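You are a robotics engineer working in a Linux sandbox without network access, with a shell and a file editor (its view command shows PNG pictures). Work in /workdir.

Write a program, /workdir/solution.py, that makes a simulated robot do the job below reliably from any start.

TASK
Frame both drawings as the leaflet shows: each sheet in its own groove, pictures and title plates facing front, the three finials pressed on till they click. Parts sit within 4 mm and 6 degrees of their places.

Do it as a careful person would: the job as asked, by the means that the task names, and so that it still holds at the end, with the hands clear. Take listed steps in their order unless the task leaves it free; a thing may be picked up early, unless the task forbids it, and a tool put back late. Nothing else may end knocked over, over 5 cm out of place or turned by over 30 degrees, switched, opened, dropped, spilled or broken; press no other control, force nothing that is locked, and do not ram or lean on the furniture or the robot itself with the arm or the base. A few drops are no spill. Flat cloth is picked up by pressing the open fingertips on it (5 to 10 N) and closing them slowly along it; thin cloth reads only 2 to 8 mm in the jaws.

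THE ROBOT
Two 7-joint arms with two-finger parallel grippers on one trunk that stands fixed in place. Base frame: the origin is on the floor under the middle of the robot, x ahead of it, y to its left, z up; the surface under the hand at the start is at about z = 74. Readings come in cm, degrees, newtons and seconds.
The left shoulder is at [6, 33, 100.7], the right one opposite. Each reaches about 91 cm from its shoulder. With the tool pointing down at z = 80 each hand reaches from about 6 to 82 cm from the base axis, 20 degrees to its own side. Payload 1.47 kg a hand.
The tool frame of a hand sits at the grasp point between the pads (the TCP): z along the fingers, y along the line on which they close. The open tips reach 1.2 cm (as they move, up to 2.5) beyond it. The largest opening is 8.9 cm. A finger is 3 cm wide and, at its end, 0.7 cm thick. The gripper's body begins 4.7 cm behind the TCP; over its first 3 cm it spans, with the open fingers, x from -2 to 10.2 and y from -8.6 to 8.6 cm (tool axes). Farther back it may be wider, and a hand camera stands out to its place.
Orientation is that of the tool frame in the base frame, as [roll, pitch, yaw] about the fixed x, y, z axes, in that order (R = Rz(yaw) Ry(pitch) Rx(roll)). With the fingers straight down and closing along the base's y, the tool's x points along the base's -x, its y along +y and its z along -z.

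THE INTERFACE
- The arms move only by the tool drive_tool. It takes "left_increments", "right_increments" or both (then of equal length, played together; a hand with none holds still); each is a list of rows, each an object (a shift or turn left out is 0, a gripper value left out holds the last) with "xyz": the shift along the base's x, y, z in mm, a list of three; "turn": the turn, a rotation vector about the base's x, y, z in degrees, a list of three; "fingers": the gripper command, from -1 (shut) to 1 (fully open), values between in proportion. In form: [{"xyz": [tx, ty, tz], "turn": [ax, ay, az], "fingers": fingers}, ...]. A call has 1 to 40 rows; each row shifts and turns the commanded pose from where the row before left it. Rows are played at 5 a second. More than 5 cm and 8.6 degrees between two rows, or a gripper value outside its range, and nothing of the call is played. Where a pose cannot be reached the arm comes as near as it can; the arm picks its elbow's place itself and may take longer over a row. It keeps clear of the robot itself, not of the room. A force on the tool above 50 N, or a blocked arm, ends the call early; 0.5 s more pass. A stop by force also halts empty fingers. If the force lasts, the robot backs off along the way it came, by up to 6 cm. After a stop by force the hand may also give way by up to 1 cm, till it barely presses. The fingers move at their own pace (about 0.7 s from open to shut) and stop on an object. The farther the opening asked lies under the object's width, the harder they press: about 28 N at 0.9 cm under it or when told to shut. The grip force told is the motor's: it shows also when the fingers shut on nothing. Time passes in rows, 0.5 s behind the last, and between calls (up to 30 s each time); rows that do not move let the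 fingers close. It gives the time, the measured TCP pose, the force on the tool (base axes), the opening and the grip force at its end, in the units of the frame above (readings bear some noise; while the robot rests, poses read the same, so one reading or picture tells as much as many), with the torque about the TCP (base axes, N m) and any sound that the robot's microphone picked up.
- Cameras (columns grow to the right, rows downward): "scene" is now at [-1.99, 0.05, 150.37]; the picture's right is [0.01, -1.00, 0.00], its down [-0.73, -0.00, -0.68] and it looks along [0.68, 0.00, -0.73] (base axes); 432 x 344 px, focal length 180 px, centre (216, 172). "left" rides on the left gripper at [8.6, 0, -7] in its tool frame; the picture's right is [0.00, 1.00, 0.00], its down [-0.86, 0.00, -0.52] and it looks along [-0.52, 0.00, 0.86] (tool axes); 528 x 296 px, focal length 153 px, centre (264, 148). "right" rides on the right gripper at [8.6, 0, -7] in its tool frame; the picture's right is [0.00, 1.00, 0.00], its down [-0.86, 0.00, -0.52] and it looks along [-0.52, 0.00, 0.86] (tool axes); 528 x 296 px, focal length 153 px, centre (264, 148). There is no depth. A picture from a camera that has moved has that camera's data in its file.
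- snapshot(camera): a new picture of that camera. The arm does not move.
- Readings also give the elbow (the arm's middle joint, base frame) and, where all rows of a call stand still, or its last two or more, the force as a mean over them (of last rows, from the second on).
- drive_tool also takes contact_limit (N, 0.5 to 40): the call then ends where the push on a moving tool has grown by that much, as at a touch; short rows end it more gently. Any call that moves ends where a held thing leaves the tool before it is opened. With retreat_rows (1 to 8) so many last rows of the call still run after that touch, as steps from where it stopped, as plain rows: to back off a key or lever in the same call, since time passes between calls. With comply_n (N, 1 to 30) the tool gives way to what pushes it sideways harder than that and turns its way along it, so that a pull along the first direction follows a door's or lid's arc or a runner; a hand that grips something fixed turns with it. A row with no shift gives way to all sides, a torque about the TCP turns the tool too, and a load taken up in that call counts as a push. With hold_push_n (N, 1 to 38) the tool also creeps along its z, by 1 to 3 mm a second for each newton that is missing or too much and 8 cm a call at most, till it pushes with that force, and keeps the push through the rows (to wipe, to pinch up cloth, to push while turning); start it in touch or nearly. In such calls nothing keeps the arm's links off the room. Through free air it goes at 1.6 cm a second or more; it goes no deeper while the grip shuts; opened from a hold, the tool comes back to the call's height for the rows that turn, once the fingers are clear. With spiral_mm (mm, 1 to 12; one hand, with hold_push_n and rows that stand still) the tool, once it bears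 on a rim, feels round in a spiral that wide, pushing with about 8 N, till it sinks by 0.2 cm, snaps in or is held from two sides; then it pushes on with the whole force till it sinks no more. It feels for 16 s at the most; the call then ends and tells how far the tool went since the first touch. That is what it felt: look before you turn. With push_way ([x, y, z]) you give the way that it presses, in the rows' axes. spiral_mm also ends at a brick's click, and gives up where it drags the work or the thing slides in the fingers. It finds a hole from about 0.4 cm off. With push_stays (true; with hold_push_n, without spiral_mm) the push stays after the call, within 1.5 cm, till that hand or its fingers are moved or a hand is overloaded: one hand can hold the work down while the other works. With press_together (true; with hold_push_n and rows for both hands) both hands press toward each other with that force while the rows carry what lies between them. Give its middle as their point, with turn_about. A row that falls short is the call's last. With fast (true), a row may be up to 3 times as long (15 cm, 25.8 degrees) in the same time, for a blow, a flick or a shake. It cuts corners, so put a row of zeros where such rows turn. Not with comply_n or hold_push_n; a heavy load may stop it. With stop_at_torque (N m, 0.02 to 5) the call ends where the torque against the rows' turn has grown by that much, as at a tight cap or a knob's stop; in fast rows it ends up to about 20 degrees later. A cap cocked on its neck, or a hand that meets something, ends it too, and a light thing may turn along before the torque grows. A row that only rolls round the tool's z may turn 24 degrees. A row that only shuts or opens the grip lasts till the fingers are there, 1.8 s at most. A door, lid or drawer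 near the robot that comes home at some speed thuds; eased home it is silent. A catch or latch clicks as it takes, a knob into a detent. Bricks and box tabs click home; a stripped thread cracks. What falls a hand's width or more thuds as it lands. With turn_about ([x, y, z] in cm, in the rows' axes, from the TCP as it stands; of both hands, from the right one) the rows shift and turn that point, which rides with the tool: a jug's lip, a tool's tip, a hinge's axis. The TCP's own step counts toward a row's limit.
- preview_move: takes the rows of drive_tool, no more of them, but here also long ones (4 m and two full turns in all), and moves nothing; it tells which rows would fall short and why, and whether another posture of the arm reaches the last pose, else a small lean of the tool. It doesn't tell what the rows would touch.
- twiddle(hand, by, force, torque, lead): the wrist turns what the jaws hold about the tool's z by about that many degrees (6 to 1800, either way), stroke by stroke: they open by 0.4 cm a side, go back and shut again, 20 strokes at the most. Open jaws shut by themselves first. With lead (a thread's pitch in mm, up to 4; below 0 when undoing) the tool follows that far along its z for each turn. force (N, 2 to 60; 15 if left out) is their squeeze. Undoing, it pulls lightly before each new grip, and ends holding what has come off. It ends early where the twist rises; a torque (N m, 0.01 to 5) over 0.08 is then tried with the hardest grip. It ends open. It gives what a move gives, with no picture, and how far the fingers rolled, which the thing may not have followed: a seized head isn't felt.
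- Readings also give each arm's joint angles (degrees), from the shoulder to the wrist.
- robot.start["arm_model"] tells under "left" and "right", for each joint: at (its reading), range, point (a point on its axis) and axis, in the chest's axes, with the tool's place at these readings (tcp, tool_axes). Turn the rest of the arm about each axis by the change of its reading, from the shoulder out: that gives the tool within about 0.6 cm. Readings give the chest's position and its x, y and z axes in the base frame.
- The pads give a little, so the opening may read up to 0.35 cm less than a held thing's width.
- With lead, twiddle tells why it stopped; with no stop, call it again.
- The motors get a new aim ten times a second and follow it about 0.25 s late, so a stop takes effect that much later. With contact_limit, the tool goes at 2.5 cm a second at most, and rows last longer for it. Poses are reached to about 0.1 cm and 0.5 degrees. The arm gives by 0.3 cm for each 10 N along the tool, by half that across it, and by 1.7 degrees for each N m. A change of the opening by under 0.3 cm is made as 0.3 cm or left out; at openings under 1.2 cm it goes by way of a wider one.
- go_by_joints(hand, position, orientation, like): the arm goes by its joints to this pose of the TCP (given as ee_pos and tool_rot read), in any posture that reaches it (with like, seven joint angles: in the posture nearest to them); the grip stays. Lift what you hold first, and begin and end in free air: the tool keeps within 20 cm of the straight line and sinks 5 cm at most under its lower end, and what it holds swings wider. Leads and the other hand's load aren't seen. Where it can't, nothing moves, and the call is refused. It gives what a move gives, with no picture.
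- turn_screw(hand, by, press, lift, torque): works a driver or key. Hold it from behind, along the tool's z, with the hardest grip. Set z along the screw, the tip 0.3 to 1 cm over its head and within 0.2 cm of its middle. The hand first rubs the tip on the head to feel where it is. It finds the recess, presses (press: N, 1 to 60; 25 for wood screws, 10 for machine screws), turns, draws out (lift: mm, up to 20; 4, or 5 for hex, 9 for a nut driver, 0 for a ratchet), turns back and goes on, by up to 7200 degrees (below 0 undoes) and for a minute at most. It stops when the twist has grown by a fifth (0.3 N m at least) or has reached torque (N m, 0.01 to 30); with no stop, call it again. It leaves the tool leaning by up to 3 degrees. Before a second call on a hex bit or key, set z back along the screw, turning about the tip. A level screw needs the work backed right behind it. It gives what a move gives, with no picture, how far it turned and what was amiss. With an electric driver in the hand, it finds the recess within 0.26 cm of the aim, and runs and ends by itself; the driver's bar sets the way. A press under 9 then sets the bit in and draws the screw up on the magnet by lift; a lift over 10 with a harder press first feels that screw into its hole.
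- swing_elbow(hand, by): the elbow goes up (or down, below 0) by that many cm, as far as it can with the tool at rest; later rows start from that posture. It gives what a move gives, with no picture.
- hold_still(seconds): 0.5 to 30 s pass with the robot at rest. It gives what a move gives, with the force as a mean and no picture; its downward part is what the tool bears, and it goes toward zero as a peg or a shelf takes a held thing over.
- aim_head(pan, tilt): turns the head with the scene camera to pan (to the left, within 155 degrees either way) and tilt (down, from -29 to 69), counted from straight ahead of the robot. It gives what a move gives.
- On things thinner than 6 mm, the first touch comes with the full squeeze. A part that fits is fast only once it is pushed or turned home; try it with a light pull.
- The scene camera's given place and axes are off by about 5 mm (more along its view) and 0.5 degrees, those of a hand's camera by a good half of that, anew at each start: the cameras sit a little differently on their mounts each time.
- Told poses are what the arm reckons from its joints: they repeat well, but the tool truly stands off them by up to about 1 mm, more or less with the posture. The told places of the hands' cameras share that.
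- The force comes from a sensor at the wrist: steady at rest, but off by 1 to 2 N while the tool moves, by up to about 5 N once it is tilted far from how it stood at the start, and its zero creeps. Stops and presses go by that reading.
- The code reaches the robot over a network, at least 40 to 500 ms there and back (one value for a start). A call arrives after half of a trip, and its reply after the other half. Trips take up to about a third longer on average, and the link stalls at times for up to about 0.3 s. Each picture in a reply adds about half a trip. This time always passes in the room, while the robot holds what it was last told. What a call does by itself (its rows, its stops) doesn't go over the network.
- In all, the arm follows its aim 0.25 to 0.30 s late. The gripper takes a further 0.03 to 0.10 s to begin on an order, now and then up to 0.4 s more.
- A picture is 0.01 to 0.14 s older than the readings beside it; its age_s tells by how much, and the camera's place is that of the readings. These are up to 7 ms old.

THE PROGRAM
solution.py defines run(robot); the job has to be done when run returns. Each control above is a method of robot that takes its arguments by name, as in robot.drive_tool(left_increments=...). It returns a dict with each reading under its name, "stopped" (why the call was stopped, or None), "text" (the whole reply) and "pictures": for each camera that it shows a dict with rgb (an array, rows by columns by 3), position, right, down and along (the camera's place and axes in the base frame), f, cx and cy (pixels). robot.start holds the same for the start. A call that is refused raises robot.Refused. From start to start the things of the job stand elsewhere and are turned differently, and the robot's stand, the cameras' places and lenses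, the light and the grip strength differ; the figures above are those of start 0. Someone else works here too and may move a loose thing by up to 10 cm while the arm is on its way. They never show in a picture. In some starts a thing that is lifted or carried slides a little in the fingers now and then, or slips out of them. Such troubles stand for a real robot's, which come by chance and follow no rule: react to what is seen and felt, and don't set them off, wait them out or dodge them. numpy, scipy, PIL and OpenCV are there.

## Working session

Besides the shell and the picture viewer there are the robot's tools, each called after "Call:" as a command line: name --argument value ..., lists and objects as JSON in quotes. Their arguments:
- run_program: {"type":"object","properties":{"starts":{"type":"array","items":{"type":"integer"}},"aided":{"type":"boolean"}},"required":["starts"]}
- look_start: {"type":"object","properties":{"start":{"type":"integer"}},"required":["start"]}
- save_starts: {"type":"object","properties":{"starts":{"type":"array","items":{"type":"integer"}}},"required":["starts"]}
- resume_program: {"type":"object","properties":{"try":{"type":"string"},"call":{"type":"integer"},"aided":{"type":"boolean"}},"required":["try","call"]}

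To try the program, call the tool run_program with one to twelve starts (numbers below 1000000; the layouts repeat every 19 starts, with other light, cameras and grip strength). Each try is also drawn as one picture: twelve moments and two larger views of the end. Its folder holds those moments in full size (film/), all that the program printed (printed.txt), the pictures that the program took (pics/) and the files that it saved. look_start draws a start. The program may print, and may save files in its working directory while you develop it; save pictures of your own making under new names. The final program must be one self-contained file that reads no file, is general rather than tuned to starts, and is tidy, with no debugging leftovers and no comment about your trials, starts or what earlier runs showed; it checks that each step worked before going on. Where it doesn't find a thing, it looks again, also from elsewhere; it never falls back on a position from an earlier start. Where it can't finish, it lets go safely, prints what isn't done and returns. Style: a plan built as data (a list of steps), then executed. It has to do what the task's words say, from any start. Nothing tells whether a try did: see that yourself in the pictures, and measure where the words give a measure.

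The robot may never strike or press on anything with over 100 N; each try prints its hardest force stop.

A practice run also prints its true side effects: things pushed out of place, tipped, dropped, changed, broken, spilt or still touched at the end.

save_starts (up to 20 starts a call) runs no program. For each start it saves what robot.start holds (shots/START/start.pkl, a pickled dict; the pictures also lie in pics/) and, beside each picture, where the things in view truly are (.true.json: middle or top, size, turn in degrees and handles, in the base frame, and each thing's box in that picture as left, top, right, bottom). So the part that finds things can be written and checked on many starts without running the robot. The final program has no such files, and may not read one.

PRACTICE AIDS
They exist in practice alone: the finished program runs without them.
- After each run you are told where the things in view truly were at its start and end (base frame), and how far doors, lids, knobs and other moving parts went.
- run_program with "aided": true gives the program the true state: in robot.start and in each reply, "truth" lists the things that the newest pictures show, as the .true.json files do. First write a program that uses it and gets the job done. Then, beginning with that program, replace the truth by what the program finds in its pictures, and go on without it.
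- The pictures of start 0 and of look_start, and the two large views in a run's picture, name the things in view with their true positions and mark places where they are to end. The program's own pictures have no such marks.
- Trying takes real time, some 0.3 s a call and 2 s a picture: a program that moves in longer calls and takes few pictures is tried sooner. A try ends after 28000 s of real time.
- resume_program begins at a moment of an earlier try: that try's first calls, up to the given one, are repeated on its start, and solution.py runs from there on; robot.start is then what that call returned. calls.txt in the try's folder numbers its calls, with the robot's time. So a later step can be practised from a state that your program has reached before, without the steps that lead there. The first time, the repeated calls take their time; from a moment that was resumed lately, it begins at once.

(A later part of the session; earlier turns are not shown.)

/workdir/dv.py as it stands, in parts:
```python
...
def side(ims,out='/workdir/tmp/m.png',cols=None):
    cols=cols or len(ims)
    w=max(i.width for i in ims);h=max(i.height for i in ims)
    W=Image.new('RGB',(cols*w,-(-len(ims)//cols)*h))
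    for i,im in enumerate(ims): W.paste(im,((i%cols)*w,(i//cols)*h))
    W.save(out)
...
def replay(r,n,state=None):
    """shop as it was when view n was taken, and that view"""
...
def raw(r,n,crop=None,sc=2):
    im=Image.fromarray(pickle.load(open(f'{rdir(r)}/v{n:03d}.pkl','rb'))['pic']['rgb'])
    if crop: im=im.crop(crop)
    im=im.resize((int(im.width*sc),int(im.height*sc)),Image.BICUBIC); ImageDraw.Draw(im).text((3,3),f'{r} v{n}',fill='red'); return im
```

Call:
run_program --starts '[59,60,61,62,63,64,65,66,67,68,69,70]' --aided false

```text
start 59: the program ran to its end; ended at 1455 s after 543 calls; force stops 0; side effects: none; picture: runs/050_start59/film.png
truly, at the start (base frame, cm): frame plinth middle [57.7, -1.2, 75.2], turned -174.0 degrees; end post middle [64.0, 29.0, 82.9], turned -90.0 degrees; middle post middle [64.0, 23.2, 82.9], turned -90.0 degrees; end post middle [64.0, -23.0, 82.9], turned 90.0 degrees; glazing pane middle [60.5, 39.0, 81.1], turned -90.0 degrees; window mount middle [55.8, 39.0, 81.2], turned -90.0 degrees; pot study middle [51.5, 39.0, 81.1], turned -90.0 degrees; backing board middle [65.0, 39.0, 81.1], turned -90.0 degrees; gold title plate middle [51.5, 29.0, 76.4], turned -90.0 degrees; glazing pane middle [60.5, -33.0, 81.1], turned -90.0 degrees; window mount middle [55.8, -33.0, 81.2], turned -90.0 degrees; leaf study middle [51.5, -33.0, 81.1], turned -90.0 degrees; backing board middle [65.0, -33.0, 81.1], turned -90.0 degrees; silver title plate middle [51.5, -23.0, 76.4], turned -90.0 degrees; top rail middle [62.0, -17.1, 77.2], turned 0.0 degrees; finial middle [57.0, 29.0, 77.3], turned -90.0 degrees
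truly, at the end (base frame, cm): frame plinth middle [51.9, 2.1, 75.2], turned -95.0 degrees; end post middle [53.1, -0.5, 77.5], turned -165.0 degrees; middle post middle [53.4, -13.3, 82.9], turned 85.0 degrees; end post middle [32.5, -28.7, 75.1], turned -58.0 degrees; glazing pane middle [50.9, 20.4, 82.9], turned -97.0 degrees; window mount middle [46.6, 21.0, 82.9], turned -97.0 degrees; pot study middle [42.0, 21.5, 82.8], turned -97.0 degrees; backing board middle [63.7, -5.1, 75.4], turned -69.0 degrees; gold title plate middle [40.8, 10.8, 80.3], turned -97.0 degrees; glazing pane middle [60.5, -33.0, 81.1], turned -90.0 degrees; window mount middle [55.8, -33.0, 81.2], turned -90.0 degrees; leaf study middle [51.8, -33.0, 81.1], turned -90.0 degrees; backing board middle [49.3, -38.2, 78.9], turned -168.0 degrees; silver title plate middle [51.5, -23.0, 76.4], turned -90.0 degrees; top rail middle [62.0, -17.1, 77.2], turned 0.0 degrees; finial middle [46.8, 20.9, 78.3], turned 0.0 degrees
set the plinth ready: the plinth is not where it was
fit the middle post: the left hand lost what it held
fit the middle post: the left hand fell short of [53.  3. 93.]
fit the middle post: the plinth is not where it was
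fit the middle post: the left hand lost what it held
fit the middle post: the middle post is not where it was
fit the middle post: the middle post is not where it was
fit the middle post: the middle post is not where it was
fit the middle post: the plinth is not where it was
fit the middle post: the plinth is not where it was
fit the middle post: the plinth is not where it was
fit the middle post: the right hand lost what it held
fit the left backing: the left rack is not where it was
fit the left backing: the left rack is not where it was
fit the left backing: the left rack is not where it was
fit the left backing: the left rack is not where it was
fit the right backing: the plinth is not where it was
fit the right backing: the plinth is not where it was
fit the right backing: the right hand lost what it held
fit the right backing: the right backing is not where it was
fit the left backing: the left rack is not where it was
fit the left backing: the left backing is not where it was
fit the right backing: the right backing is not where it was
fit the right backing: the right backing is not where it was
fit the right backing: the right backing is not where it was
fit the right backing: the right backing is not where it was
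fit the right backing: the right backing is not where it was
fit the right backing: the right backing is not where it was
fit the right backing: the right backing is not where it was
fit the right backing: the right backing is not where it was
Not done: fit the right backing; fit the left drawing; fit the right drawing; fit the left mount; fit the right mount; fit the left pane; fit the right pane; fit the top rail; fit the right finial; fit the left finial; fit the middle finial; fit the left title plate; fit the right title plate; take the hands clear
calls 543 views 221 cpu 483

start 60: the program ran to its end; ended at 1072 s after 478 calls; force stops 0; side effects: none; picture: runs/050_start60/film.png
truly, at the start (base frame, cm): frame plinth middle [63.2, 10.7, 75.2], turned 164.0 degrees; end post middle [68.3, 35.9, 82.9], turned -91.0 degrees; middle post middle [68.2, 30.1, 82.9], turned -91.0 degrees; end post middle [72.7, -30.2, 76.9], turned 133.0 degrees; glazing pane middle [65.0, 46.0, 81.1], turned -91.0 degrees; window mount middle [60.4, 46.1, 81.2], turned -91.0 degrees; pot study middle [56.0, 46.2, 81.1], turned -91.0 degrees; backing board middle [69.5, 45.9, 81.1], turned -91.0 degrees; gold title plate middle [55.8, 36.2, 76.4], turned -91.0 degrees; glazing pane middle [65.5, -28.0, 81.1], turned -90.0 degrees; window mount middle [60.8, -28.0, 81.2], turned -90.0 degrees; leaf study middle [56.5, -28.0, 81.1], turned -90.0 degrees; backing board middle [69.7, -28.0, 81.1], turned -90.0 degrees; silver title plate middle [56.5, -18.0, 76.4], turned -90.0 degrees; top rail middle [67.0, -12.1, 77.2], turned 0.0 degrees; finial middle [61.3, 36.1, 77.3], turned -91.0 degrees
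truly, at the end (base frame, cm): frame plinth middle [53.9, 8.8, 75.2], turned -96.0 degrees; end post middle [56.7, 20.8, 83.5], turned -96.0 degrees; middle post middle [55.3, 8.6, 83.5], turned -96.0 degrees; end post middle [54.0, -3.5, 83.5], turned 85.0 degrees; glazing pane middle [55.1, 14.7, 83.2], turned -97.0 degrees; window mount middle [55.7, 14.7, 83.2], turned -97.0 degrees; pot study middle [56.3, 14.7, 83.2], turned -97.0 degrees; gold title plate middle [51.5, 15.2, 76.8], turned -96.0 degrees; glazing pane middle [53.7, 2.6, 83.2], turned -97.0 degrees; window mount middle [54.3, 2.6, 83.2], turned -97.0 degrees; leaf study middle [54.9, 2.5, 83.2], turned -97.0 degrees; silver title plate middle [50.1, 3.1, 76.8], turned -97.0 degrees; top rail middle [55.4, 8.7, 90.6], turned 84.0 degrees; finial middle [55.3, 8.6, 92.7], turned -96.0 degrees
set the plinth ready: the plinth is not where it was
set the plinth ready: the plinth is not where it was
fit the right finial: the right hand finds no way to [ 36. -32.  81.]
fit the right finial: the right hand finds no way to [ 36. -32.  81.]
fit the right finial: the right hand finds no way to [ 36. -32.  81.]
fit the right finial: the right hand finds no way to [ 36. -32.  81.]
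The frame is built.
calls 478 views 126 cpu 208

start 61: the program ran to its end; ended at 921 s after 451 calls; force stops 0; side effects: none; picture: runs/050_start61/film.png
truly, at the start (base frame, cm): frame plinth middle [63.1, 2.8, 75.2], turned -90.0 degrees; end post middle [73.1, 57.3, 75.8], turned -98.0 degrees; middle post middle [69.0, 23.2, 82.9], turned -90.0 degrees; end post middle [68.7, -23.3, 82.9], turned 90.0 degrees; glazing pane middle [65.5, 39.0, 81.1], turned -90.0 degrees; window mount middle [60.8, 39.0, 81.2], turned -90.0 degrees; pot study middle [56.5, 39.0, 81.1], turned -90.0 degrees; backing board middle [70.0, 39.0, 81.1], turned -90.0 degrees; gold title plate middle [56.5, 29.0, 76.4], turned -90.0 degrees; glazing pane middle [65.1, -33.3, 81.1], turned -90.0 degrees; window mount middle [60.4, -33.2, 81.2], turned -90.0 degrees; leaf study middle [56.1, -33.2, 81.1], turned -90.0 degrees; backing board middle [69.6, -33.3, 81.1], turned -90.0 degrees; silver title plate middle [56.2, -23.2, 76.4], turned -90.0 degrees; top rail middle [66.7, -17.4, 77.2], turned 0.0 degrees; finial middle [62.0, 29.0, 77.3], turned -90.0 degrees
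truly, at the end (base frame, cm): frame plinth middle [54.1, 3.0, 75.2], turned -90.0 degrees; end post middle [55.4, 15.3, 83.5], turned -90.0 degrees; middle post middle [55.5, 3.0, 83.5], turned -90.0 degrees; end post middle [55.6, -9.2, 83.5], turned 90.0 degrees; glazing pane middle [54.5, 9.2, 83.2], turned -90.0 degrees; window mount middle [55.1, 9.1, 83.2], turned -90.0 degrees; pot study middle [55.8, 9.1, 83.2], turned -90.0 degrees; gold title plate middle [50.9, 9.1, 76.8], turned -90.0 degrees; glazing pane middle [54.6, -3.0, 83.2], turned -90.0 degrees; window mount middle [55.2, -3.1, 83.2], turned -90.0 degrees; leaf study middle [55.9, -3.1, 83.2], turned -90.0 degrees; silver title plate middle [51.0, -3.1, 76.8], turned -90.0 degrees; top rail middle [55.6, 3.0, 90.6], turned -90.0 degrees; finial middle [55.4, 15.3, 92.7], turned -90.0 degrees; finial middle [55.5, 3.0, 92.7], turned 10.0 degrees; finial middle [55.6, -9.2, 92.7], turned -59.0 degrees
fit the middle finial: the left hand finds no way to [36. 32. 81.]
fit the middle finial: the left hand finds no way to [36. 32. 81.]
fit the middle finial: the left hand finds no way to [36. 32. 81.]
fit the middle finial: the left hand finds no way to [36. 32. 81.]
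The frame is built.
calls 451 views 120 cpu 242

start 62: the program ran to its end; ended at 730 s after 444 calls; force stops 0; side effects: none; picture: runs/050_start62/film.png
truly, at the start (base frame, cm): frame plinth middle [57.9, 0.1, 75.2], turned 167.0 degrees; end post middle [64.0, 24.0, 82.9], turned -90.0 degrees; middle post middle [64.0, 18.2, 82.9], turned -90.0 degrees; end post middle [62.8, -28.6, 82.9], turned 94.0 degrees; glazing pane middle [60.5, 34.0, 81.1], turned -90.0 degrees; window mount middle [55.8, 34.0, 81.2], turned -90.0 degrees; pot study middle [51.5, 34.0, 81.1], turned -90.0 degrees; backing board middle [65.0, 34.0, 81.1], turned -90.0 degrees; gold title plate middle [51.5, 24.0, 76.4], turned -90.0 degrees; glazing pane middle [60.1, -38.8, 81.1], turned -86.0 degrees; window mount middle [55.5, -39.2, 81.2], turned -86.0 degrees; leaf study middle [51.2, -39.5, 81.1], turned -86.0 degrees; backing board middle [64.6, -38.5, 81.1], turned -86.0 degrees; silver title plate middle [50.4, -29.6, 76.4], turned -86.0 degrees; top rail middle [60.4, -22.9, 77.2], turned 4.0 degrees; finial middle [57.0, 24.0, 77.3], turned -90.0 degrees
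truly, at the end (base frame, cm): frame plinth middle [51.6, -2.3, 75.2], turned -91.0 degrees; end post middle [53.4, 9.8, 83.5], turned -90.0 degrees; middle post middle [53.1, -2.4, 83.5], turned -92.0 degrees; end post middle [52.7, -14.5, 83.5], turned 89.0 degrees; glazing pane middle [52.3, 3.8, 83.2], turned -92.0 degrees; window mount middle [52.9, 3.8, 83.2], turned -92.0 degrees; pot study middle [53.5, 3.8, 83.2], turned -92.0 degrees; gold title plate middle [48.7, 3.8, 76.8], turned -91.0 degrees; glazing pane middle [51.9, -8.4, 83.2], turned -92.0 degrees; window mount middle [52.6, -8.4, 83.2], turned -92.0 degrees; leaf study middle [53.2, -8.5, 83.2], turned -92.0 degrees; silver title plate middle [48.3, -8.4, 76.8], turned -92.0 degrees; top rail middle [53.1, -2.4, 90.6], turned -92.0 degrees; finial middle [53.4, 9.8, 92.7], turned -122.0 degrees
fit the right title plate: the right hand finds no way to [ 49. -30.  83.]
fit the right title plate: the plinth is not where it was
The frame is built.
calls 444 views 109 cpu 74

start 63: the program ran to its end; ended at 1014 s after 474 calls; force stops 0; side effects: none; picture: runs/050_start63/film.png
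truly, at the start (base frame, cm): frame plinth middle [65.2, 1.5, 75.2], turned -150.0 degrees; end post middle [69.0, 29.0, 82.9], turned -90.0 degrees; middle post middle [69.0, 23.2, 82.9], turned -90.0 degrees; end post middle [69.0, -23.0, 82.9], turned 90.0 degrees; glazing pane middle [65.5, 39.0, 81.1], turned -90.0 degrees; window mount middle [60.8, 39.0, 81.2], turned -90.0 degrees; pot study middle [56.5, 39.0, 81.1], turned -90.0 degrees; backing board middle [70.0, 39.0, 81.1], turned -90.0 degrees; gold title plate middle [56.5, 29.0, 76.4], turned -90.0 degrees; glazing pane middle [65.5, -33.0, 81.1], turned -90.0 degrees; window mount middle [60.8, -33.0, 81.2], turned -90.0 degrees; leaf study middle [56.5, -33.0, 81.1], turned -90.0 degrees; backing board middle [70.0, -33.0, 81.1], turned -90.0 degrees; silver title plate middle [56.5, -23.0, 76.4], turned -90.0 degrees; top rail middle [67.0, -17.1, 77.2], turned 0.0 degrees; finial middle [60.1, 28.1, 76.7], turned 89.0 degrees
truly, at the end (base frame, cm): frame plinth middle [53.8, 3.6, 75.2], turned -96.0 degrees; end post middle [56.4, 15.5, 83.5], turned -96.0 degrees; middle post middle [55.2, 3.4, 83.5], turned -95.0 degrees; end post middle [54.0, -8.7, 83.5], turned 84.0 degrees; glazing pane middle [54.9, 9.5, 83.2], turned -96.0 degrees; window mount middle [55.5, 9.5, 83.2], turned -96.0 degrees; pot study middle [56.2, 9.5, 83.2], turned -96.0 degrees; gold title plate middle [51.3, 10.0, 76.8], turned -96.0 degrees; glazing pane middle [53.7, -2.5, 83.2], turned -96.0 degrees; window mount middle [54.3, -2.6, 83.2], turned -96.0 degrees; leaf study middle [55.0, -2.6, 83.2], turned -96.0 degrees; silver title plate middle [50.1, -2.2, 76.8], turned -96.0 degrees; top rail middle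 [55.2, 3.4, 90.6], turned -95.0 degrees; finial middle [55.2, 3.4, 92.7], turned -157.0 degrees
fit the left finial: the left finial cannot be taken as it lies
The frame is built.
calls 474 views 121 cpu 159

start 64: the program ran to its end; ended at 3123 s after 1071 calls; force stops 0; side effects: none; picture: runs/050_start64/film.png
truly, at the start (base frame, cm): frame plinth middle [57.2, -3.0, 75.2], turned -26.0 degrees; end post middle [64.0, 24.0, 82.9], turned -90.0 degrees; middle post middle [64.0, 18.2, 82.9], turned -90.0 degrees; end post middle [63.3, -31.7, 82.9], turned 87.0 degrees; glazing pane middle [60.5, 34.0, 81.1], turned -90.0 degrees; window mount middle [55.8, 34.0, 81.2], turned -90.0 degrees; pot study middle [51.5, 34.0, 81.1], turned -90.0 degrees; backing board middle [65.0, 34.0, 81.1], turned -90.0 degrees; gold title plate middle [51.5, 24.0, 76.4], turned -90.0 degrees; glazing pane middle [59.2, -41.5, 81.1], turned -93.0 degrees; window mount middle [54.6, -41.2, 81.2], turned -93.0 degrees; leaf study middle [50.3, -41.0, 81.1], turned -93.0 degrees; backing board middle [63.7, -41.7, 81.1], turned -93.0 degrees; silver title plate middle [50.8, -31.0, 76.4], turned -93.0 degrees; top rail middle [61.6, -25.7, 77.2], turned -3.0 degrees; finial middle [57.0, 24.0, 77.3], turned -90.0 degrees
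truly, at the end (base frame, cm): frame plinth middle [51.0, -4.1, 75.2], turned -87.0 degrees; end post middle [51.9, 8.1, 83.5], turned -89.0 degrees; middle post middle [52.4, -4.0, 83.5], turned 92.0 degrees; end post middle [53.0, -16.2, 83.5], turned 92.0 degrees; glazing pane middle [51.2, 2.0, 83.2], turned -87.0 degrees; window mount middle [51.8, 2.0, 83.2], turned -87.0 degrees; pot study middle [52.5, 2.0, 83.2], turned -87.0 degrees; backing board middle [53.1, 2.0, 83.2], turned -87.0 degrees; gold title plate middle [47.6, 1.9, 76.8], turned -87.0 degrees; glazing pane middle [51.8, -10.2, 83.2], turned -88.0 degrees; window mount middle [52.4, -10.2, 83.2], turned -87.0 degrees; leaf study middle [53.0, -10.2, 83.2], turned -87.0 degrees; backing board middle [53.6, -10.2, 83.2], turned -87.0 degrees; silver title plate middle [38.1, -32.1, 75.4], turned 0.0 degrees; top rail middle [52.5, -4.0, 90.6], turned -87.0 degrees; finial middle [51.9, 8.1, 92.7], turned -133.0 degrees
fit the right title plate: the right hand lost what it held
fit the right title plate: go_by_joints was refused: it found no way there; nothing moved
fit the right title plate: the right title plate is not to be found
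fit the right title plate: the right title plate is not to be found
fit the right title plate: the right title plate is not to be found
fit the right title plate: the right title plate is not to be found
fit the right title plate: the right title plate is not to be found
fit the right title plate: the right title plate is not to be found
fit the right title plate: the right title plate is not to be found
fit the right title plate: the right title plate is not to be found
fit the right title plate: the right title plate is not to be found
fit the right title plate: the right title plate is not to be found
Not done: fit the right title plate; take the hands clear
calls 1071 views 391 cpu 978

start 65: the program ran to its end; ended at 1641 s after 603 calls; force stops 0; side effects: none; picture: runs/050_start65/film.png
truly, at the start (base frame, cm): frame plinth middle [68.9, -17.1, 75.2], turned -3.0 degrees; end post middle [74.0, 19.0, 82.9], turned -90.0 degrees; middle post middle [74.0, 13.2, 82.9], turned -90.0 degrees; end post middle [74.0, -33.0, 82.9], turned 90.0 degrees; glazing pane middle [70.5, 29.0, 81.1], turned -90.0 degrees; window mount middle [65.8, 29.0, 81.2], turned -90.0 degrees; pot study middle [61.5, 29.0, 81.1], turned -90.0 degrees; backing board middle [75.0, 29.0, 81.1], turned -90.0 degrees; gold title plate middle [61.5, 19.0, 76.4], turned -90.0 degrees; glazing pane middle [70.5, -43.0, 81.1], turned -90.0 degrees; window mount middle [65.8, -43.0, 81.2], turned -90.0 degrees; leaf study middle [61.5, -43.0, 81.1], turned -90.0 degrees; backing board middle [75.0, -43.0, 81.1], turned -90.0 degrees; silver title plate middle [61.5, -33.0, 76.4], turned -90.0 degrees; top rail middle [72.0, -27.1, 77.2], turned 0.0 degrees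; finial middle [67.0, 19.0, 77.3], turned -90.0 degrees
truly, at the end (base frame, cm): frame plinth middle [54.2, -7.1, 75.2], turned -89.0 degrees; end post middle [55.5, 5.1, 83.5], turned -89.0 degrees; middle post middle [55.6, -7.1, 83.5], turned -89.0 degrees; end post middle [55.7, -19.3, 83.5], turned 91.0 degrees; glazing pane middle [54.6, -1.0, 83.2], turned -89.0 degrees; window mount middle [55.2, -1.0, 83.2], turned -89.0 degrees; pot study middle [55.8, -1.0, 83.2], turned -89.0 degrees; gold title plate middle [50.9, -1.1, 76.8], turned -89.0 degrees; glazing pane middle [54.7, -13.2, 83.2], turned -89.0 degrees; window mount middle [55.3, -13.2, 83.2], turned -89.0 degrees; leaf study middle [55.9, -13.2, 83.2], turned -89.0 degrees; silver title plate middle [51.1, -13.2, 76.8], turned -89.0 degrees; top rail middle [55.6, -7.1, 90.6], turned 91.0 degrees; finial middle [55.5, 5.1, 92.7], turned -135.0 degrees; finial middle [55.7, -19.3, 92.7], turned -90.0 degrees
fit the right mount: the right hand lost what it held
fit the right pane: the right hand lost what it held
fit the right pane: the right hand fell short of [ 45. -50.  79.]
fit the right pane: the right pane could not be raised
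The frame is built.
calls 603 views 168 cpu 376

start 66: the program ran to its end; ended at 847 s after 530 calls; force stops 0; side effects: none; picture: runs/050_start66/film.png
truly, at the start (base frame, cm): frame plinth middle [61.3, 0.5, 75.2], turned -178.0 degrees; end post middle [68.4, 24.0, 82.9], turned -92.0 degrees; middle post middle [68.2, 18.2, 82.9], turned -92.0 degrees; end post middle [61.6, -45.2, 82.5], turned -78.0 degrees; glazing pane middle [65.4, 34.1, 81.1], turned -92.0 degrees; window mount middle [60.7, 34.3, 81.2], turned -92.0 degrees; pot study middle [56.4, 34.5, 81.1], turned -92.0 degrees; backing board middle [69.8, 33.9, 81.1], turned -92.0 degrees; gold title plate middle [55.9, 24.5, 76.4], turned -92.0 degrees; glazing pane middle [65.5, -38.0, 81.1], turned -90.0 degrees; window mount middle [61.0, -37.9, 81.2], turned -90.0 degrees; leaf study middle [56.5, -38.0, 81.1], turned -90.0 degrees; backing board middle [70.0, -38.0, 81.1], turned -90.0 degrees; silver title plate middle [56.5, -28.0, 76.4], turned -90.0 degrees; top rail middle [67.0, -22.1, 77.2], turned 0.0 degrees; finial middle [61.6, 22.3, 76.7], turned -37.0 degrees
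truly, at the end (base frame, cm): frame plinth middle [54.0, -2.0, 75.2], turned -91.0 degrees; end post middle [55.6, 10.2, 83.5], turned -90.0 degrees; middle post middle [55.5, -2.0, 83.5], turned -92.0 degrees; end post middle [55.3, -14.2, 83.5], turned 88.0 degrees; glazing pane middle [54.6, 4.1, 83.2], turned -90.0 degrees; window mount middle [55.2, 4.1, 83.2], turned -90.0 degrees; pot study middle [55.8, 4.0, 83.2], turned -90.0 degrees; backing board middle [56.4, 4.0, 83.2], turned -90.0 degrees; gold title plate middle [51.0, 4.2, 76.8], turned -91.0 degrees; glazing pane middle [54.4, -8.1, 83.2], turned -91.0 degrees; window mount middle [55.1, -8.1, 83.2], turned -91.0 degrees; leaf study middle [55.7, -8.1, 83.2], turned -91.0 degrees; backing board middle [56.3, -8.1, 83.2], turned -91.0 degrees; silver title plate middle [50.8, -8.1, 76.8], turned -91.0 degrees; top rail middle [55.5, -2.0, 90.6], turned -91.0 degrees; finial middle [55.6, 10.2, 92.7], turned -68.0 degrees
fit the right post: the right post does not go in
The frame is built.
calls 530 views 124 cpu 78

start 67: the program ran to its end; ended at 968 s after 475 calls; force stops 0; side effects: none; picture: runs/050_start67/film.png
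truly, at the start (base frame, cm): frame plinth middle [66.5, 3.8, 75.2], turned 101.0 degrees; end post middle [68.7, 30.5, 82.9], turned -91.0 degrees; middle post middle [68.6, 24.7, 82.9], turned -91.0 degrees; end post middle [69.0, -23.0, 82.9], turned 90.0 degrees; glazing pane middle [65.3, 40.6, 81.1], turned -91.0 degrees; window mount middle [60.6, 40.6, 81.2], turned -91.0 degrees; pot study middle [56.3, 40.7, 81.1], turned -91.0 degrees; backing board middle [69.8, 40.5, 81.1], turned -91.0 degrees; gold title plate middle [56.2, 30.7, 76.4], turned -91.0 degrees; glazing pane middle [65.5, -33.0, 81.1], turned -90.0 degrees; window mount middle [60.8, -33.0, 81.2], turned -90.0 degrees; leaf study middle [56.5, -33.0, 81.1], turned -90.0 degrees; backing board middle [70.0, -33.0, 81.1], turned -90.0 degrees; silver title plate middle [56.5, -23.0, 76.4], turned -90.0 degrees; top rail middle [67.0, -17.1, 77.2], turned 0.0 degrees; finial middle [63.0, 30.2, 76.7], turned -9.0 degrees
truly, at the end (base frame, cm): frame plinth middle [53.9, 3.9, 75.2], turned -91.0 degrees; end post middle [55.7, 16.0, 83.5], turned -92.0 degrees; middle post middle [55.4, 3.9, 83.5], turned -92.0 degrees; end post middle [55.0, -8.3, 83.5], turned 89.0 degrees; glazing pane middle [54.6, 10.0, 83.2], turned -91.0 degrees; window mount middle [55.2, 10.0, 83.2], turned -91.0 degrees; pot study middle [55.8, 9.9, 83.2], turned -91.0 degrees; gold title plate middle [51.0, 10.1, 76.8], turned -91.0 degrees; glazing pane middle [54.2, -2.2, 83.2], turned -92.0 degrees; window mount middle [54.9, -2.2, 83.2], turned -92.0 degrees; leaf study middle [55.5, -2.2, 83.2], turned -92.0 degrees; silver title plate middle [50.7, -2.1, 76.8], turned -92.0 degrees; top rail middle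 [55.3, 3.9, 90.6], turned -92.0 degrees; finial middle [55.7, 16.0, 92.7], turned -113.0 degrees; finial middle [55.4, 3.9, 92.7], turned -92.0 degrees
set the plinth ready: the plinth is not where it was
set the plinth ready: the plinth is not where it was
fit the right finial: the right hand finds no way to [ 36. -32.  81.]
fit the right finial: the right hand finds no way to [ 36. -32.  81.]
fit the right finial: the right hand finds no way to [ 36. -32.  81.]
fit the right finial: the right hand finds no way to [ 36. -32.  81.]
The frame is built.
calls 475 views 126 cpu 211

start 68: the program ran to its end; ended at 882 s after 483 calls; force stops 0; side effects: none; picture: runs/050_start68/film.png
truly, at the start (base frame, cm): frame plinth middle [65.9, 0.1, 75.2], turned -152.0 degrees; end post middle [68.0, 28.2, 82.9], turned -94.0 degrees; middle post middle [67.6, 22.5, 82.9], turned -94.0 degrees; end post middle [69.0, -23.0, 82.9], turned 90.0 degrees; glazing pane middle [65.1, 38.5, 81.1], turned -94.0 degrees; window mount middle [60.8, 38.7, 81.2], turned -94.0 degrees; pot study middle [56.2, 39.0, 81.1], turned -94.0 degrees; backing board middle [69.6, 38.2, 81.1], turned -94.0 degrees; gold title plate middle [55.5, 29.1, 76.4], turned -94.0 degrees; glazing pane middle [65.5, -33.0, 81.1], turned -90.0 degrees; window mount middle [60.8, -33.0, 81.2], turned -90.0 degrees; leaf study middle [56.5, -33.0, 81.1], turned -90.0 degrees; backing board middle [70.0, -33.0, 81.1], turned -90.0 degrees; silver title plate middle [56.5, -23.0, 76.4], turned -90.0 degrees; top rail middle [67.0, -17.1, 77.2], turned 0.0 degrees; finial middle [61.4, 31.0, 76.7], turned 28.0 degrees
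truly, at the end (base frame, cm): frame plinth middle [54.1, 2.8, 75.2], turned -94.0 degrees; end post middle [56.3, 14.9, 83.5], turned -94.0 degrees; middle post middle [55.5, 2.7, 83.5], turned -94.0 degrees; end post middle [54.7, -9.4, 83.5], turned 86.0 degrees; glazing pane middle [55.0, 8.8, 83.2], turned -94.0 degrees; window mount middle [55.6, 8.8, 83.2], turned -94.0 degrees; pot study middle [56.2, 8.8, 83.2], turned -94.0 degrees; backing board middle [56.8, 8.8, 83.2], turned -94.0 degrees; gold title plate middle [51.5, 9.1, 76.8], turned -94.0 degrees; glazing pane middle [54.2, -3.3, 83.2], turned -94.0 degrees; window mount middle [54.8, -3.3, 83.2], turned -94.0 degrees; leaf study middle [55.4, -3.4, 83.2], turned -94.0 degrees; backing board middle [56.1, -3.4, 83.2], turned -94.0 degrees; silver title plate middle [50.6, -3.1, 76.8], turned -94.0 degrees; top rail middle [55.5, 2.7, 90.6], turned -94.0 degrees; finial middle [56.3, 14.9, 92.7], turned -8.0 degrees
fit the right finial: the right hand lost what it held
The frame is built.
calls 483 views 121 cpu 78

start 69: the program ran to its end; ended at 2467 s after 978 calls; force stops 0; side effects: none; picture: runs/050_start69/film.png
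truly, at the start (base frame, cm): frame plinth middle [59.9, 6.3, 75.2], turned 3.0 degrees; end post middle [64.0, 24.0, 82.9], turned -90.0 degrees; middle post middle [64.0, 18.2, 82.9], turned -90.0 degrees; end post middle [64.1, -30.1, 82.9], turned 91.0 degrees; glazing pane middle [60.5, 34.0, 81.1], turned -90.0 degrees; window mount middle [55.8, 34.0, 81.2], turned -90.0 degrees; pot study middle [51.5, 34.0, 81.1], turned -90.0 degrees; backing board middle [65.0, 34.0, 81.1], turned -90.0 degrees; gold title plate middle [51.5, 24.0, 76.4], turned -90.0 degrees; glazing pane middle [60.8, -40.2, 81.1], turned -89.0 degrees; window mount middle [56.1, -40.3, 81.2], turned -89.0 degrees; leaf study middle [51.8, -40.3, 81.1], turned -89.0 degrees; backing board middle [65.3, -40.1, 81.1], turned -89.0 degrees; silver title plate middle [51.6, -30.3, 76.4], turned -89.0 degrees; top rail middle [62.0, -24.2, 77.2], turned 1.0 degrees; finial middle [57.0, 24.0, 77.3], turned -90.0 degrees
truly, at the end (base frame, cm): frame plinth middle [55.2, -0.6, 75.2], turned -89.0 degrees; end post middle [56.3, 11.7, 83.5], turned -89.0 degrees; middle post middle [56.6, -0.5, 83.5], turned -89.0 degrees; end post middle [56.8, -12.7, 83.5], turned 92.0 degrees; glazing pane middle [55.5, 5.6, 83.2], turned -89.0 degrees; window mount middle [56.2, 5.6, 83.2], turned -89.0 degrees; pot study middle [56.8, 5.6, 83.2], turned -89.0 degrees; gold title plate middle [51.9, 5.4, 76.8], turned -89.0 degrees; glazing pane middle [55.8, -6.5, 83.2], turned -89.0 degrees; window mount middle [56.4, -6.7, 83.2], turned -89.0 degrees; leaf study middle [57.0, -6.7, 83.2], turned -89.0 degrees; silver title plate middle [38.1, -32.1, 75.4], turned 46.0 degrees; top rail middle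 [56.7, -0.5, 90.6], turned -89.0 degrees; finial middle [56.3, 11.7, 92.7], turned -119.0 degrees; finial middle [56.6, -0.5, 92.7], turned -89.0 degrees
fit the right title plate: the right hand does not get out of the way
fit the right title plate: the right hand fell short of [48. -9. 84.]
fit the right title plate: the plinth is not where it was
fit the right title plate: the right title plate does not go in
fit the right title plate: the right title plate is not to be found
fit the right title plate: the right title plate is not to be found
fit the right title plate: the right title plate is not to be found
fit the right title plate: the right title plate is not to be found
fit the right title plate: the right title plate is not to be found
fit the right title plate: the right title plate is not to be found
fit the right title plate: the right title plate is not to be found
fit the right title plate: the right title plate is not to be found
Not done: fit the right title plate; take the hands clear
calls 978 views 331 cpu 781

start 70: the program ran to its end; ended at 4287 s after 1473 calls; force stops 0; side effects: none; picture: runs/050_start70/film.png
truly, at the start (base frame, cm): frame plinth middle [57.0, 4.2, 75.2], turned -8.0 degrees; end post middle [64.0, 24.0, 82.9], turned -90.0 degrees; middle post middle [64.0, 18.2, 82.9], turned -90.0 degrees; end post middle [64.0, -28.0, 82.9], turned 90.0 degrees; glazing pane middle [60.5, 34.0, 81.1], turned -90.0 degrees; window mount middle [55.8, 34.0, 81.2], turned -90.0 degrees; pot study middle [51.5, 34.0, 81.1], turned -90.0 degrees; backing board middle [65.0, 34.0, 81.1], turned -90.0 degrees; gold title plate middle [51.5, 24.0, 76.4], turned -90.0 degrees; glazing pane middle [60.5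, -38.0, 81.1], turned -90.0 degrees; window mount middle [55.8, -38.0, 81.2], turned -90.0 degrees; leaf study middle [51.5, -38.0, 81.1], turned -90.0 degrees; backing board middle [65.0, -38.0, 81.1], turned -90.0 degrees; silver title plate middle [51.5, -28.0, 76.4], turned -90.0 degrees; top rail middle [62.0, -22.1, 77.2], turned 0.0 degrees; finial middle [56.7, 22.6, 76.7], turned 49.0 degrees
truly, at the end (base frame, cm): frame plinth middle [51.8, -2.1, 75.2], turned -85.0 degrees; end post middle [52.1, 10.2, 83.5], turned -86.0 degrees; middle post middle [53.2, -2.0, 83.5], turned -85.0 degrees; end post middle [54.3, -14.1, 83.5], turned 94.0 degrees; glazing pane middle [51.7, 4.1, 83.2], turned -85.0 degrees; window mount middle [52.4, 4.1, 83.2], turned -85.0 degrees; pot study middle [53.0, 4.2, 83.2], turned -85.0 degrees; backing board middle [53.6, 4.2, 83.2], turned -85.0 degrees; gold title plate middle [48.2, 3.6, 76.8], turned -85.0 degrees; glazing pane middle [52.8, -8.1, 83.2], turned -85.0 degrees; window mount middle [53.4, -8.1, 83.2], turned -85.0 degrees; leaf study middle [54.1, -8.1, 83.2], turned -85.0 degrees; backing board middle [54.7, -8.0, 83.2], turned -85.0 degrees; silver title plate middle [44.3, -30.0, 74.1], turned -175.0 degrees; top rail middle [53.3, -1.9, 90.6], turned -85.0 degrees; finial middle [52.1, 10.2, 92.7], turned -114.0 degrees
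fit the top rail: the right hand lost what it held
fit the top rail: the top rail cannot be taken as it lies
fit the top rail: the top rail does not go in
fit the top rail: the right hand does not get out of the way
fit the top rail: the top rail does not go in
fit the top rail: the right hand lost what it held
fit the left finial: the left hand finds no way to [36. 33. 81.]
fit the left finial: the left hand finds no way to [36. 33. 81.]
fit the left finial: the left hand finds no way to [36. 33. 81.]
fit the left finial: the left hand finds no way to [36. 33. 81.]
fit the left finial: the left hand finds no way to [36. 32. 81.]
fit the left finial: the left hand finds no way to [36. 32. 81.]
fit the left finial: the left hand finds no way to [36. 32. 81.]
fit the left finial: the left hand finds no way to [36. 32. 81.]
fit the right title plate: the left hand lost what it held
fit the right title plate: the right title plate is not to be found
fit the right title plate: the right title plate could not be gripped
fit the right title plate: the right title plate could not be gripped
fit the right title plate: the right title plate could not be gripped
fit the right title plate: the right title plate could not be gripped
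fit the right title plate: the right title plate could not be gripped
fit the right title plate: the right title plate could not be gripped
fit the right title plate: the right title plate is not to be found
fit the right title plate: the right title plate is not to be found
fit the right title plate: the right title plate is not to be found
fit the right title plate: the right title plate is not to be found
Not done: fit the right title plate; take the hands clear
calls 1473 views 481 cpu 1442
```

```bash
cd /workdir; grep -v 'best_way_round\|resemblance\|stripes\|presence' runs/050_start59/log.txt | cut -c1-170 | sed -n 1,135p | grep -v '^   c.* view' | sed -n 12,125p
```

```text
 learn_mount [-0.11  0.07 -0.07  0.1  -0.02 -0.15] [1.0s]
   c15 t32.4 drive r n10 [51.79, -23.49, 99.97] F [0.1, -0.5, -0.5] op 8.89  
   c17 t35.3 drive r n9 [51.3, -26.92, 99.99] F [0.1, -0.2, 0.2] op 8.89  
   c19 t38.3 drive r n9 [54.31, -27.41, 100.02] F [-1.2, -0.3, 0.4] op 8.89  
   c21 t41.7 drive r n11 [55.22, -21.57, 99.95] F [-0.1, -0.1, -0.1] op 8.89  
   c23 t47.1 drive r n21 [34.1, -42.06, 110.09] F [0.0, 0.4, -0.1] op 8.89  
 learn_mount [-0.01  0.03 -0.12  0.14  0.29  0.13] [0.8s]
 learn_mount [-0.11 -0.1   0.36  0.18 -0.24 -0.04] [0.2s]
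DONE find the kit
STEP set the plinth ready c23
   c24 t59.2 drive l n39 [57.47, 0.96, 81.61] F [-0.3, 0.6, -0.5] op 6.19  
 anchor plinth share 0.78 len 115 at [57.58 -1.15 76.41] -173.9  [0.1s]
   c26 t60.8 drive l n1 [57.62, 0.9, 79.58] F [-0.1, 0.7, -0.5] op 6.19  
   c27 t62.4 drive l n4 [57.68, 0.92, 78.58] F [-0.7, 0.6, -0.3] op 6.19  
   c28 t64.2 drive l n1 [57.69, 0.88, 78.63] F [0.2, -0.8, -0.6] op 5.05  
   c29 t69.9 drive l n40 [52.94, 2.87, 79.24] F [-2.2, 2.2, 4.9] op 0.0 stopped in row 25 (left hand): the held thing 
   c30 t71.3 drive l n1 [52.97, 2.88, 79.18] F [-0.1, 0.1, 0.3] op 6.23  
   c31 t72.7 drive l n3 [53.05, 2.9, 86.18] F [-0.2, 0.0, 0.2] op 6.23  
 !anchor: the plinth is not where it was
 REGAIN
   c33 t80.5 drive l n32 [34.05, 41.87, 109.93] F [-0.1, 0.1, -0.3] op 6.23  
 find_stand left rack True [61.83 33.09 75.82] 0.2 [1.2s]
 find_stand right rack True [ 61.84 -26.88  75.78] 0.1 [1.0s]
 find_stand plinth True [54.63  0.99 76.4 ] -148.7 [0.2s]
   c35 t92.8 drive l n39 [53.49, 2.62, 81.39] F [-0.5, -0.1, -0.1] op 6.23  
 anchor plinth share 0.85 len 112 at [54.7   0.91 76.37] -148.6  [0.1s]
   c37 t94.2 drive l n1 [53.58, 2.53, 79.47] F [-0.4, -0.3, -0.3] op 6.23  
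   c38 t95.9 drive l n4 [53.61, 2.58, 78.53] F [0.0, -0.3, 1.6] op 6.23  
   c39 t97.6 drive l n1 [53.57, 2.54, 78.58] F [-1.3, 2.6, 3.1] op 5.05  
   c40 t105.6 drive l n36 [49.75, 2.96, 78.49] F [-1.0, 0.6, -1.0] op 5.09  
   c41 t106.8 drive l n1 [49.77, 2.96, 78.5] F [-0.4, 0.5, -1.0] op 6.16  
   c42 t108.2 drive l n3 [49.82, 2.97, 85.48] F [-0.4, 0.4, -1.0] op 6.16  
 anchor plinth share 0.78 len 96 at [51.78  3.02 76.4 ] -93.7  [0.1s]
DONE set the plinth ready
STEP fit the left post c43
 choose_carry left cost 1.8 hold 0 w 3.0 cam -90 lean 0 -> -94 0 False [0.2s]
   c44 t112.3 drive l n13 [63.84, 29.01, 94.39] F [-0.3, 0.1, -0.3] op 5.17  
 anchor left rack share 0.78 len 294 at [61.91 33.04 75.81] 0.1  [0.2s]
   c46 t114.3 drive l n3 [63.97, 29.0, 93.23] F [-0.1, 0.3, -0.3] op 5.17  
   c47 t117.5 drive l n12 [63.91, 28.98, 87.45] F [-0.1, 0.1, -0.2] op 5.17  
   c48 t118.9 drive l n1 [63.91, 28.98, 87.48] F [-0.1, 0.0, -0.1] op 3.0  
   c49 t120.3 drive l n3 [63.95, 28.98, 89.46] F [0.1, 0.3, -0.8] op 3.0  
   c50 t123.3 drive l n11 [53.88, 15.05, 92.83] F [-0.1, 0.0, -0.7] op 3.0  
 anchor plinth share 0.75 len 69 at [51.77  3.13 76.43] -93.9  [0.0s]
 measure left post moved in tool [-0.02  0.02 -0.05  0.1  -0.01 -0.01] over seat [ 0.1  -0.17  4.8  -0.19 -0.04]  [0.3s]
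   c53 t126.0 drive l n3 [54.12, 15.16, 90.48] F [0.7, 0.2, -0.6] op 3.0  
   c54 t127.2 drive l n1 [54.1, 15.17, 90.49] F [0.0, -0.2, -0.7] op 3.0  
 anchor plinth share 0.73 len 71 at [51.8   3.14 76.44] -93.7  [0.0s]
 measure left post moved in tool [-0.03 -0.01 -0.18 -0.08  0.06  0.01] over seat [-0.05  0.13  2.64  0.13  0.02]  [0.3s]
   c57 t129.5 drive l n2 [53.89, 15.1, 89.7] F [-0.2, -0.1, -0.7] op 3.0  
   c58 t131.8 drive l n8 [54.03, 15.11, 88.21] F [-1.0, -0.2, -0.8] op 3.0  
   c59 t133.6 drive l n6 [54.03, 15.1, 88.07] F [-0.5, -0.1, 0.3] op 3.0 stopped in row 5 (left hand): the force on th 
 insert left post height 0.22 [0.3s]
   c60 t135.0 drive l n1 [54.03, 15.1, 88.06] F [-0.1, 0.2, -0.1] op 5.21  
   c61 t136.4 drive l n3 [54.03, 15.14, 89.61] F [0.2, 0.0, -0.3] op 5.21  
 anchor plinth share 0.72 len 129 at [51.8   3.19 76.38] -94.0  [0.1s]
 seated left post share 0.79 len 55 off [-0.01  0.   -0.05] 0.0
   c63 t138.2 drive l n3 [53.95, 15.05, 94.61] F [0.0, 0.2, -0.2] op 5.21  
DONE fit the left post
STEP fit the right post c63
 choose_carry right cost 2.6 hold 0 w 3.0 cam -90 lean 0 -> -94 0 False [0.2s]
   c64 t144.1 drive l n25 [35.91, 39.44, 108.6] F [0.2, 0.1, -0.4] op 5.21  
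   c65 t149.9 go_by l n0 [33.96, 41.99, 110.0] F [0.0, 0.0, 0.0] op 5.21  
   c66 t153.7 drive r n13 [63.79, -22.87, 94.42] F [0.4, -0.3, -0.2] op 5.21  
 anchor right rack share 0.68 len 363 at [ 61.9  -26.87  75.88] 0.1  [0.2s]
   c68 t155.7 drive r n3 [63.86, -22.88, 93.28] F [0.4, 0.2, -0.1] op 5.21  
   c69 t158.9 drive r n12 [63.9, -22.8, 87.47] F [0.3, -0.2, 0.1] op 5.21  
   c70 t160.2 drive r n1 [63.91, -22.78, 87.51] F [0.8, 0.0, 0.1] op 3.0  
   c71 t161.7 drive r n3 [63.92, -22.78, 89.54] F [0.3, 0.1, -0.8] op 3.0  
   c72 t164.3 drive r n9 [52.31, -9.07, 92.89] F [0.5, 0.0, -0.7] op 3.0  
 anchor plinth share 0.82 len 47 at [51.69  3.23 76.41] -93.8  [0.0s]
 measure right post moved in tool [-0.02  0.06  0.17 -0.   -0.13  0.02] over seat [-0.09  0.04  4.71  0.1   0.13]  [0.3s]
   c75 t167.0 drive r n3 [52.42, -9.04, 90.74] F [0.5, -0.2, -0.4] op 3.0  
   c76 t168.0 drive r n1 [52.42, -9.03, 90.75] F [0.4, 0.2, -0.6] op 3.0  
 anchor plinth share 0.88 len 45 at [51.71  3.25 76.41] -93.9  [0.0s]
 measure right post moved in tool [0.01 0.01 0.02 0.02 0.03 0.  ] over seat [-0.07 -0.04  2.55  0.08  0.16]  [0.3s]
   c79 t170.2 drive r n2 [52.37, -8.92, 90.02] F [0.5, 0.0, -0.7] op 3.0  
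   c80 t172.5 drive r n8 [52.34, -9.06, 88.48] F [0.9, 0.3, -1.1] op 3.0  
   c81 t174.1 drive r n6 [52.36, -9.0, 88.35] F [0.7, -0.1, -0.5] op 3.0 stopped in row 4 (right hand): the force on t 
 insert right post height 0.15 [0.3s]
   c82 t175.3 drive r n1 [52.36, -9.0, 88.35] F [0.6, -0.4, -0.3] op 5.21  
   c83 t176.7 drive r n3 [52.31, -9.04, 89.86] F [0.5, 0.1, -0.3] op 5.21  
 anchor plinth share 0.76 len 124 at [51.69  3.27 76.41] -93.8  [0.1s]
 seated right post share 0.69 len 57 off [ 0.   -0.    0.11] 0.7
   c85 t178.7 drive r n3 [52.38, -9.07, 94.87] F [0.5, 0.3, -0.1] op 5.24  
DONE fit the right post
STEP fit the middle post c85
 choose_carry left cost 3.6 hold 0 w 3.0 cam 90 lean 0 -> 86 0 False [0.4s]
   c86 t182.5 drive r n13 [34.0, -42.0, 109.99] F [0.5, 0.1, -0.2] op 5.21  
   c87 t185.9 drive l n13 [63.94, 23.2, 94.53] F [0.0, 0.1, -0.1] op 5.24  
 anchor left rack share 0.79 len 224 at [61.84 33.13 75.8 ] 0.1  [0.1s]
   c89 t187.9 drive l n3 [63.89, 23.29, 93.3] F [0.1, 0.1, -0.1] op 5.21  
   c90 t191.2 drive l n12 [63.88, 23.32, 87.56] F [0.1, -0.1, -0.3] op 5.21  
   c91 t192.5 drive l n1 [63.87, 23.31, 87.57] F [-0.1, 0.1, -0.3] op 3.0  
   c92 t193.9 drive l n3 [63.89, 23.31, 89.58] F [0.1, 0.1, -0.7] op 3.0  
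```

View /workdir/runs/050_start59/film.png

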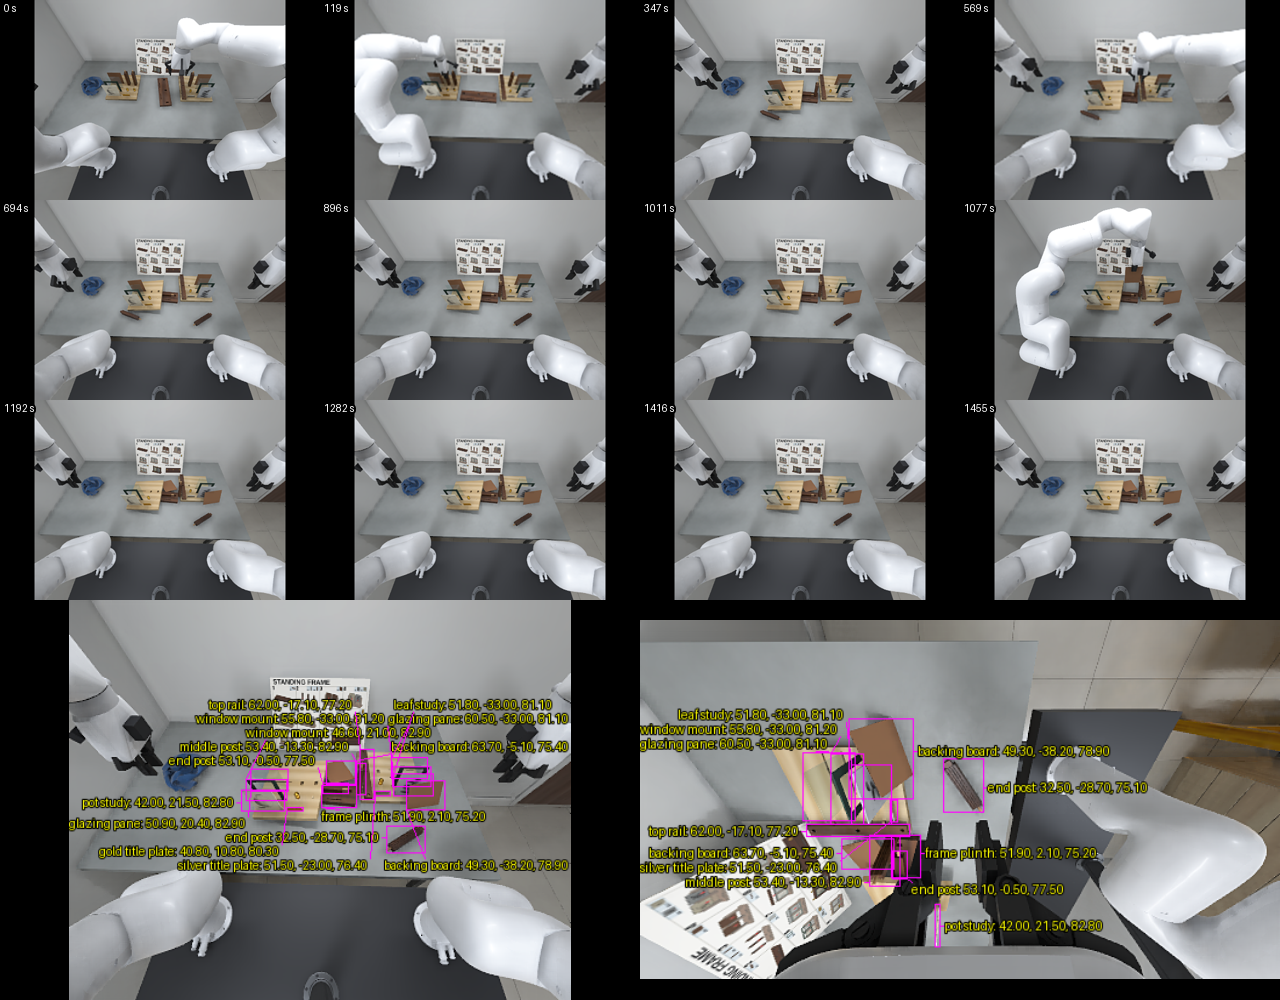

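```bash
cd /workdir; grep -v 'best_way_round\|resemblance\|stripes\|presence' runs/050_start59/log.txt | cut -c1-170 | awk '/c92 t/{f=1} f' | head -22; sed -n 92,96p runs/050_start59/calls.txt | cut -c1-300
```

```text
   c92 t193.9 drive l n3 [63.89, 23.31, 89.58] F [0.1, 0.1, -0.7] op 3.0  
   c93 t195.4 drive l n10 [60.17, 16.36, 95.61] F [-0.4, -1.0, -0.2] op 0.0 stopped in row 5 (left hand): the held thing  
 REGAIN
   c94 t198.7 drive l n12 [33.93, 41.92, 109.98] F [0.1, -0.1, -0.3] op 0.0  
   c95 view 30 scene
 find_stand left rack True [61.84 33.13 75.8 ] 0.1 [1.0s]
 find_stand right rack True [ 61.9  -26.87  75.88] 0.1 [0.9s]
 find_stand plinth True [51.69  3.27 76.41] -93.8 [0.2s]
   c96 view 31 scene
   c97 t206.0 drive l n15 [53.15, 16.37, 100.02] F [-0.3, -0.4, 0.2] op 8.89  
   c98 view 32 left
   c99 t209.0 drive l n9 [50.2, 15.9, 100.03] F [0.0, -0.1, -0.3] op 8.89  
   c100 view 33 left
   c101 t211.9 drive l n9 [50.67, 12.51, 99.98] F [0.0, 0.3, -0.2] op 8.89  
   c102 view 34 left
 hunt middle post 0.65 [63.8  23.38 84.38] up [0. 0. 1.] [5.2s]
   c103 t220.0 drive l n8 [63.73, 26.15, 96.31] F [0.1, 0.0, -0.4] op 8.89  
   c104 view 35 left
   c105 t229.2 drive l n39 [58.7, 20.33, 95.16] F [0.0, -0.2, -0.2] op 8.89  
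   c106 view 36 left
 hunt middle post 0.78 [63.95 23.33 82.73] up [-0.  0.  1.] [2.6s]
 inspect middle post True  [3.2s]
92 193.9 s drive_tool
93 195.4 s drive_tool
94 198.7 s drive_tool
95 198.9 s snapshot
96 201.4 s snapshot
```

```bash
cd /workdir; grep -v 'best_way_round\|resemblance\|stripes\|presence' runs/050_start59/log.txt | cut -c1-170 | awk '/c106 view/{f=1} f' | sed -n 2,26p; ./py - <<'E'
exec(open('dv.py').read())
ims=[]
for n in (32,35,36,37):
    sh,v=replay('050_start59',n); ims.append(raw('050_start59',n,sc=1.2))
side(ims,cols=2)
E
```

```text
 hunt middle post 0.78 [63.95 23.33 82.73] up [-0.  0.  1.] [2.6s]
 inspect middle post True  [3.2s]
 choose_carry left cost 3.9 hold 0 w 3.0 cam -84 lean 0 -> -94 0 False [0.5s]
   c107 t236.6 drive l n12 [63.76, 23.17, 94.42] F [0.0, 0.2, -0.3] op 5.17  
   c108 view 37 left
   c109 t238.4 drive l n3 [63.71, 23.24, 93.18] F [-0.1, 0.0, -0.3] op 5.17  
   c110 t241.6 drive l n12 [63.97, 23.32, 87.34] F [0.0, 0.0, 0.0] op 5.17  
   c111 t243.0 drive l n1 [63.98, 23.29, 87.37] F [0.5, -0.5, -0.1] op 3.04  
   c112 t244.4 drive l n3 [63.99, 23.38, 89.44] F [0.8, 1.3, -7.3] op 3.04  
   c113 t247.2 drive l n10 [52.98, 2.82, 93.81] F [0.0, 0.7, 7.1] op 3.04  
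 REGAIN
   c114 t252.8 drive l n25 [35.52, 38.84, 107.82] F [0.3, -0.1, -0.6] op 3.0  
   c115 t258.6 go_by l n0 [34.04, 41.99, 109.99] F [0.1, 0.1, -0.7] op 3.0  
   c116 view 38 scene
 find_stand left rack True [53.39 13.15 75.8 ] -3.8 [0.9s]
 find_stand right rack True [ 61.9  -26.87  75.88] 0.1 [0.9s]
 find_stand plinth True [ 52.56 -13.31  76.4 ] -84.7 [0.2s]
   c117 t267.9 drive l n30 [54.0, -13.22, 92.87] F [0.1, 0.3, -0.9] op 3.0  
   c118 view 39 left
 !anchor: the plinth is not where it was
 !measure: the plinth is not where it was
 REGAIN
   c119 t275.0 drive l n29 [33.95, 42.09, 110.0] F [0.1, 0.0, -0.7] op 3.0  
   c120 view 40 scene
 find_stand left rack True [53.39 13.15 75.8 ] -3.8 [0.9s]
```

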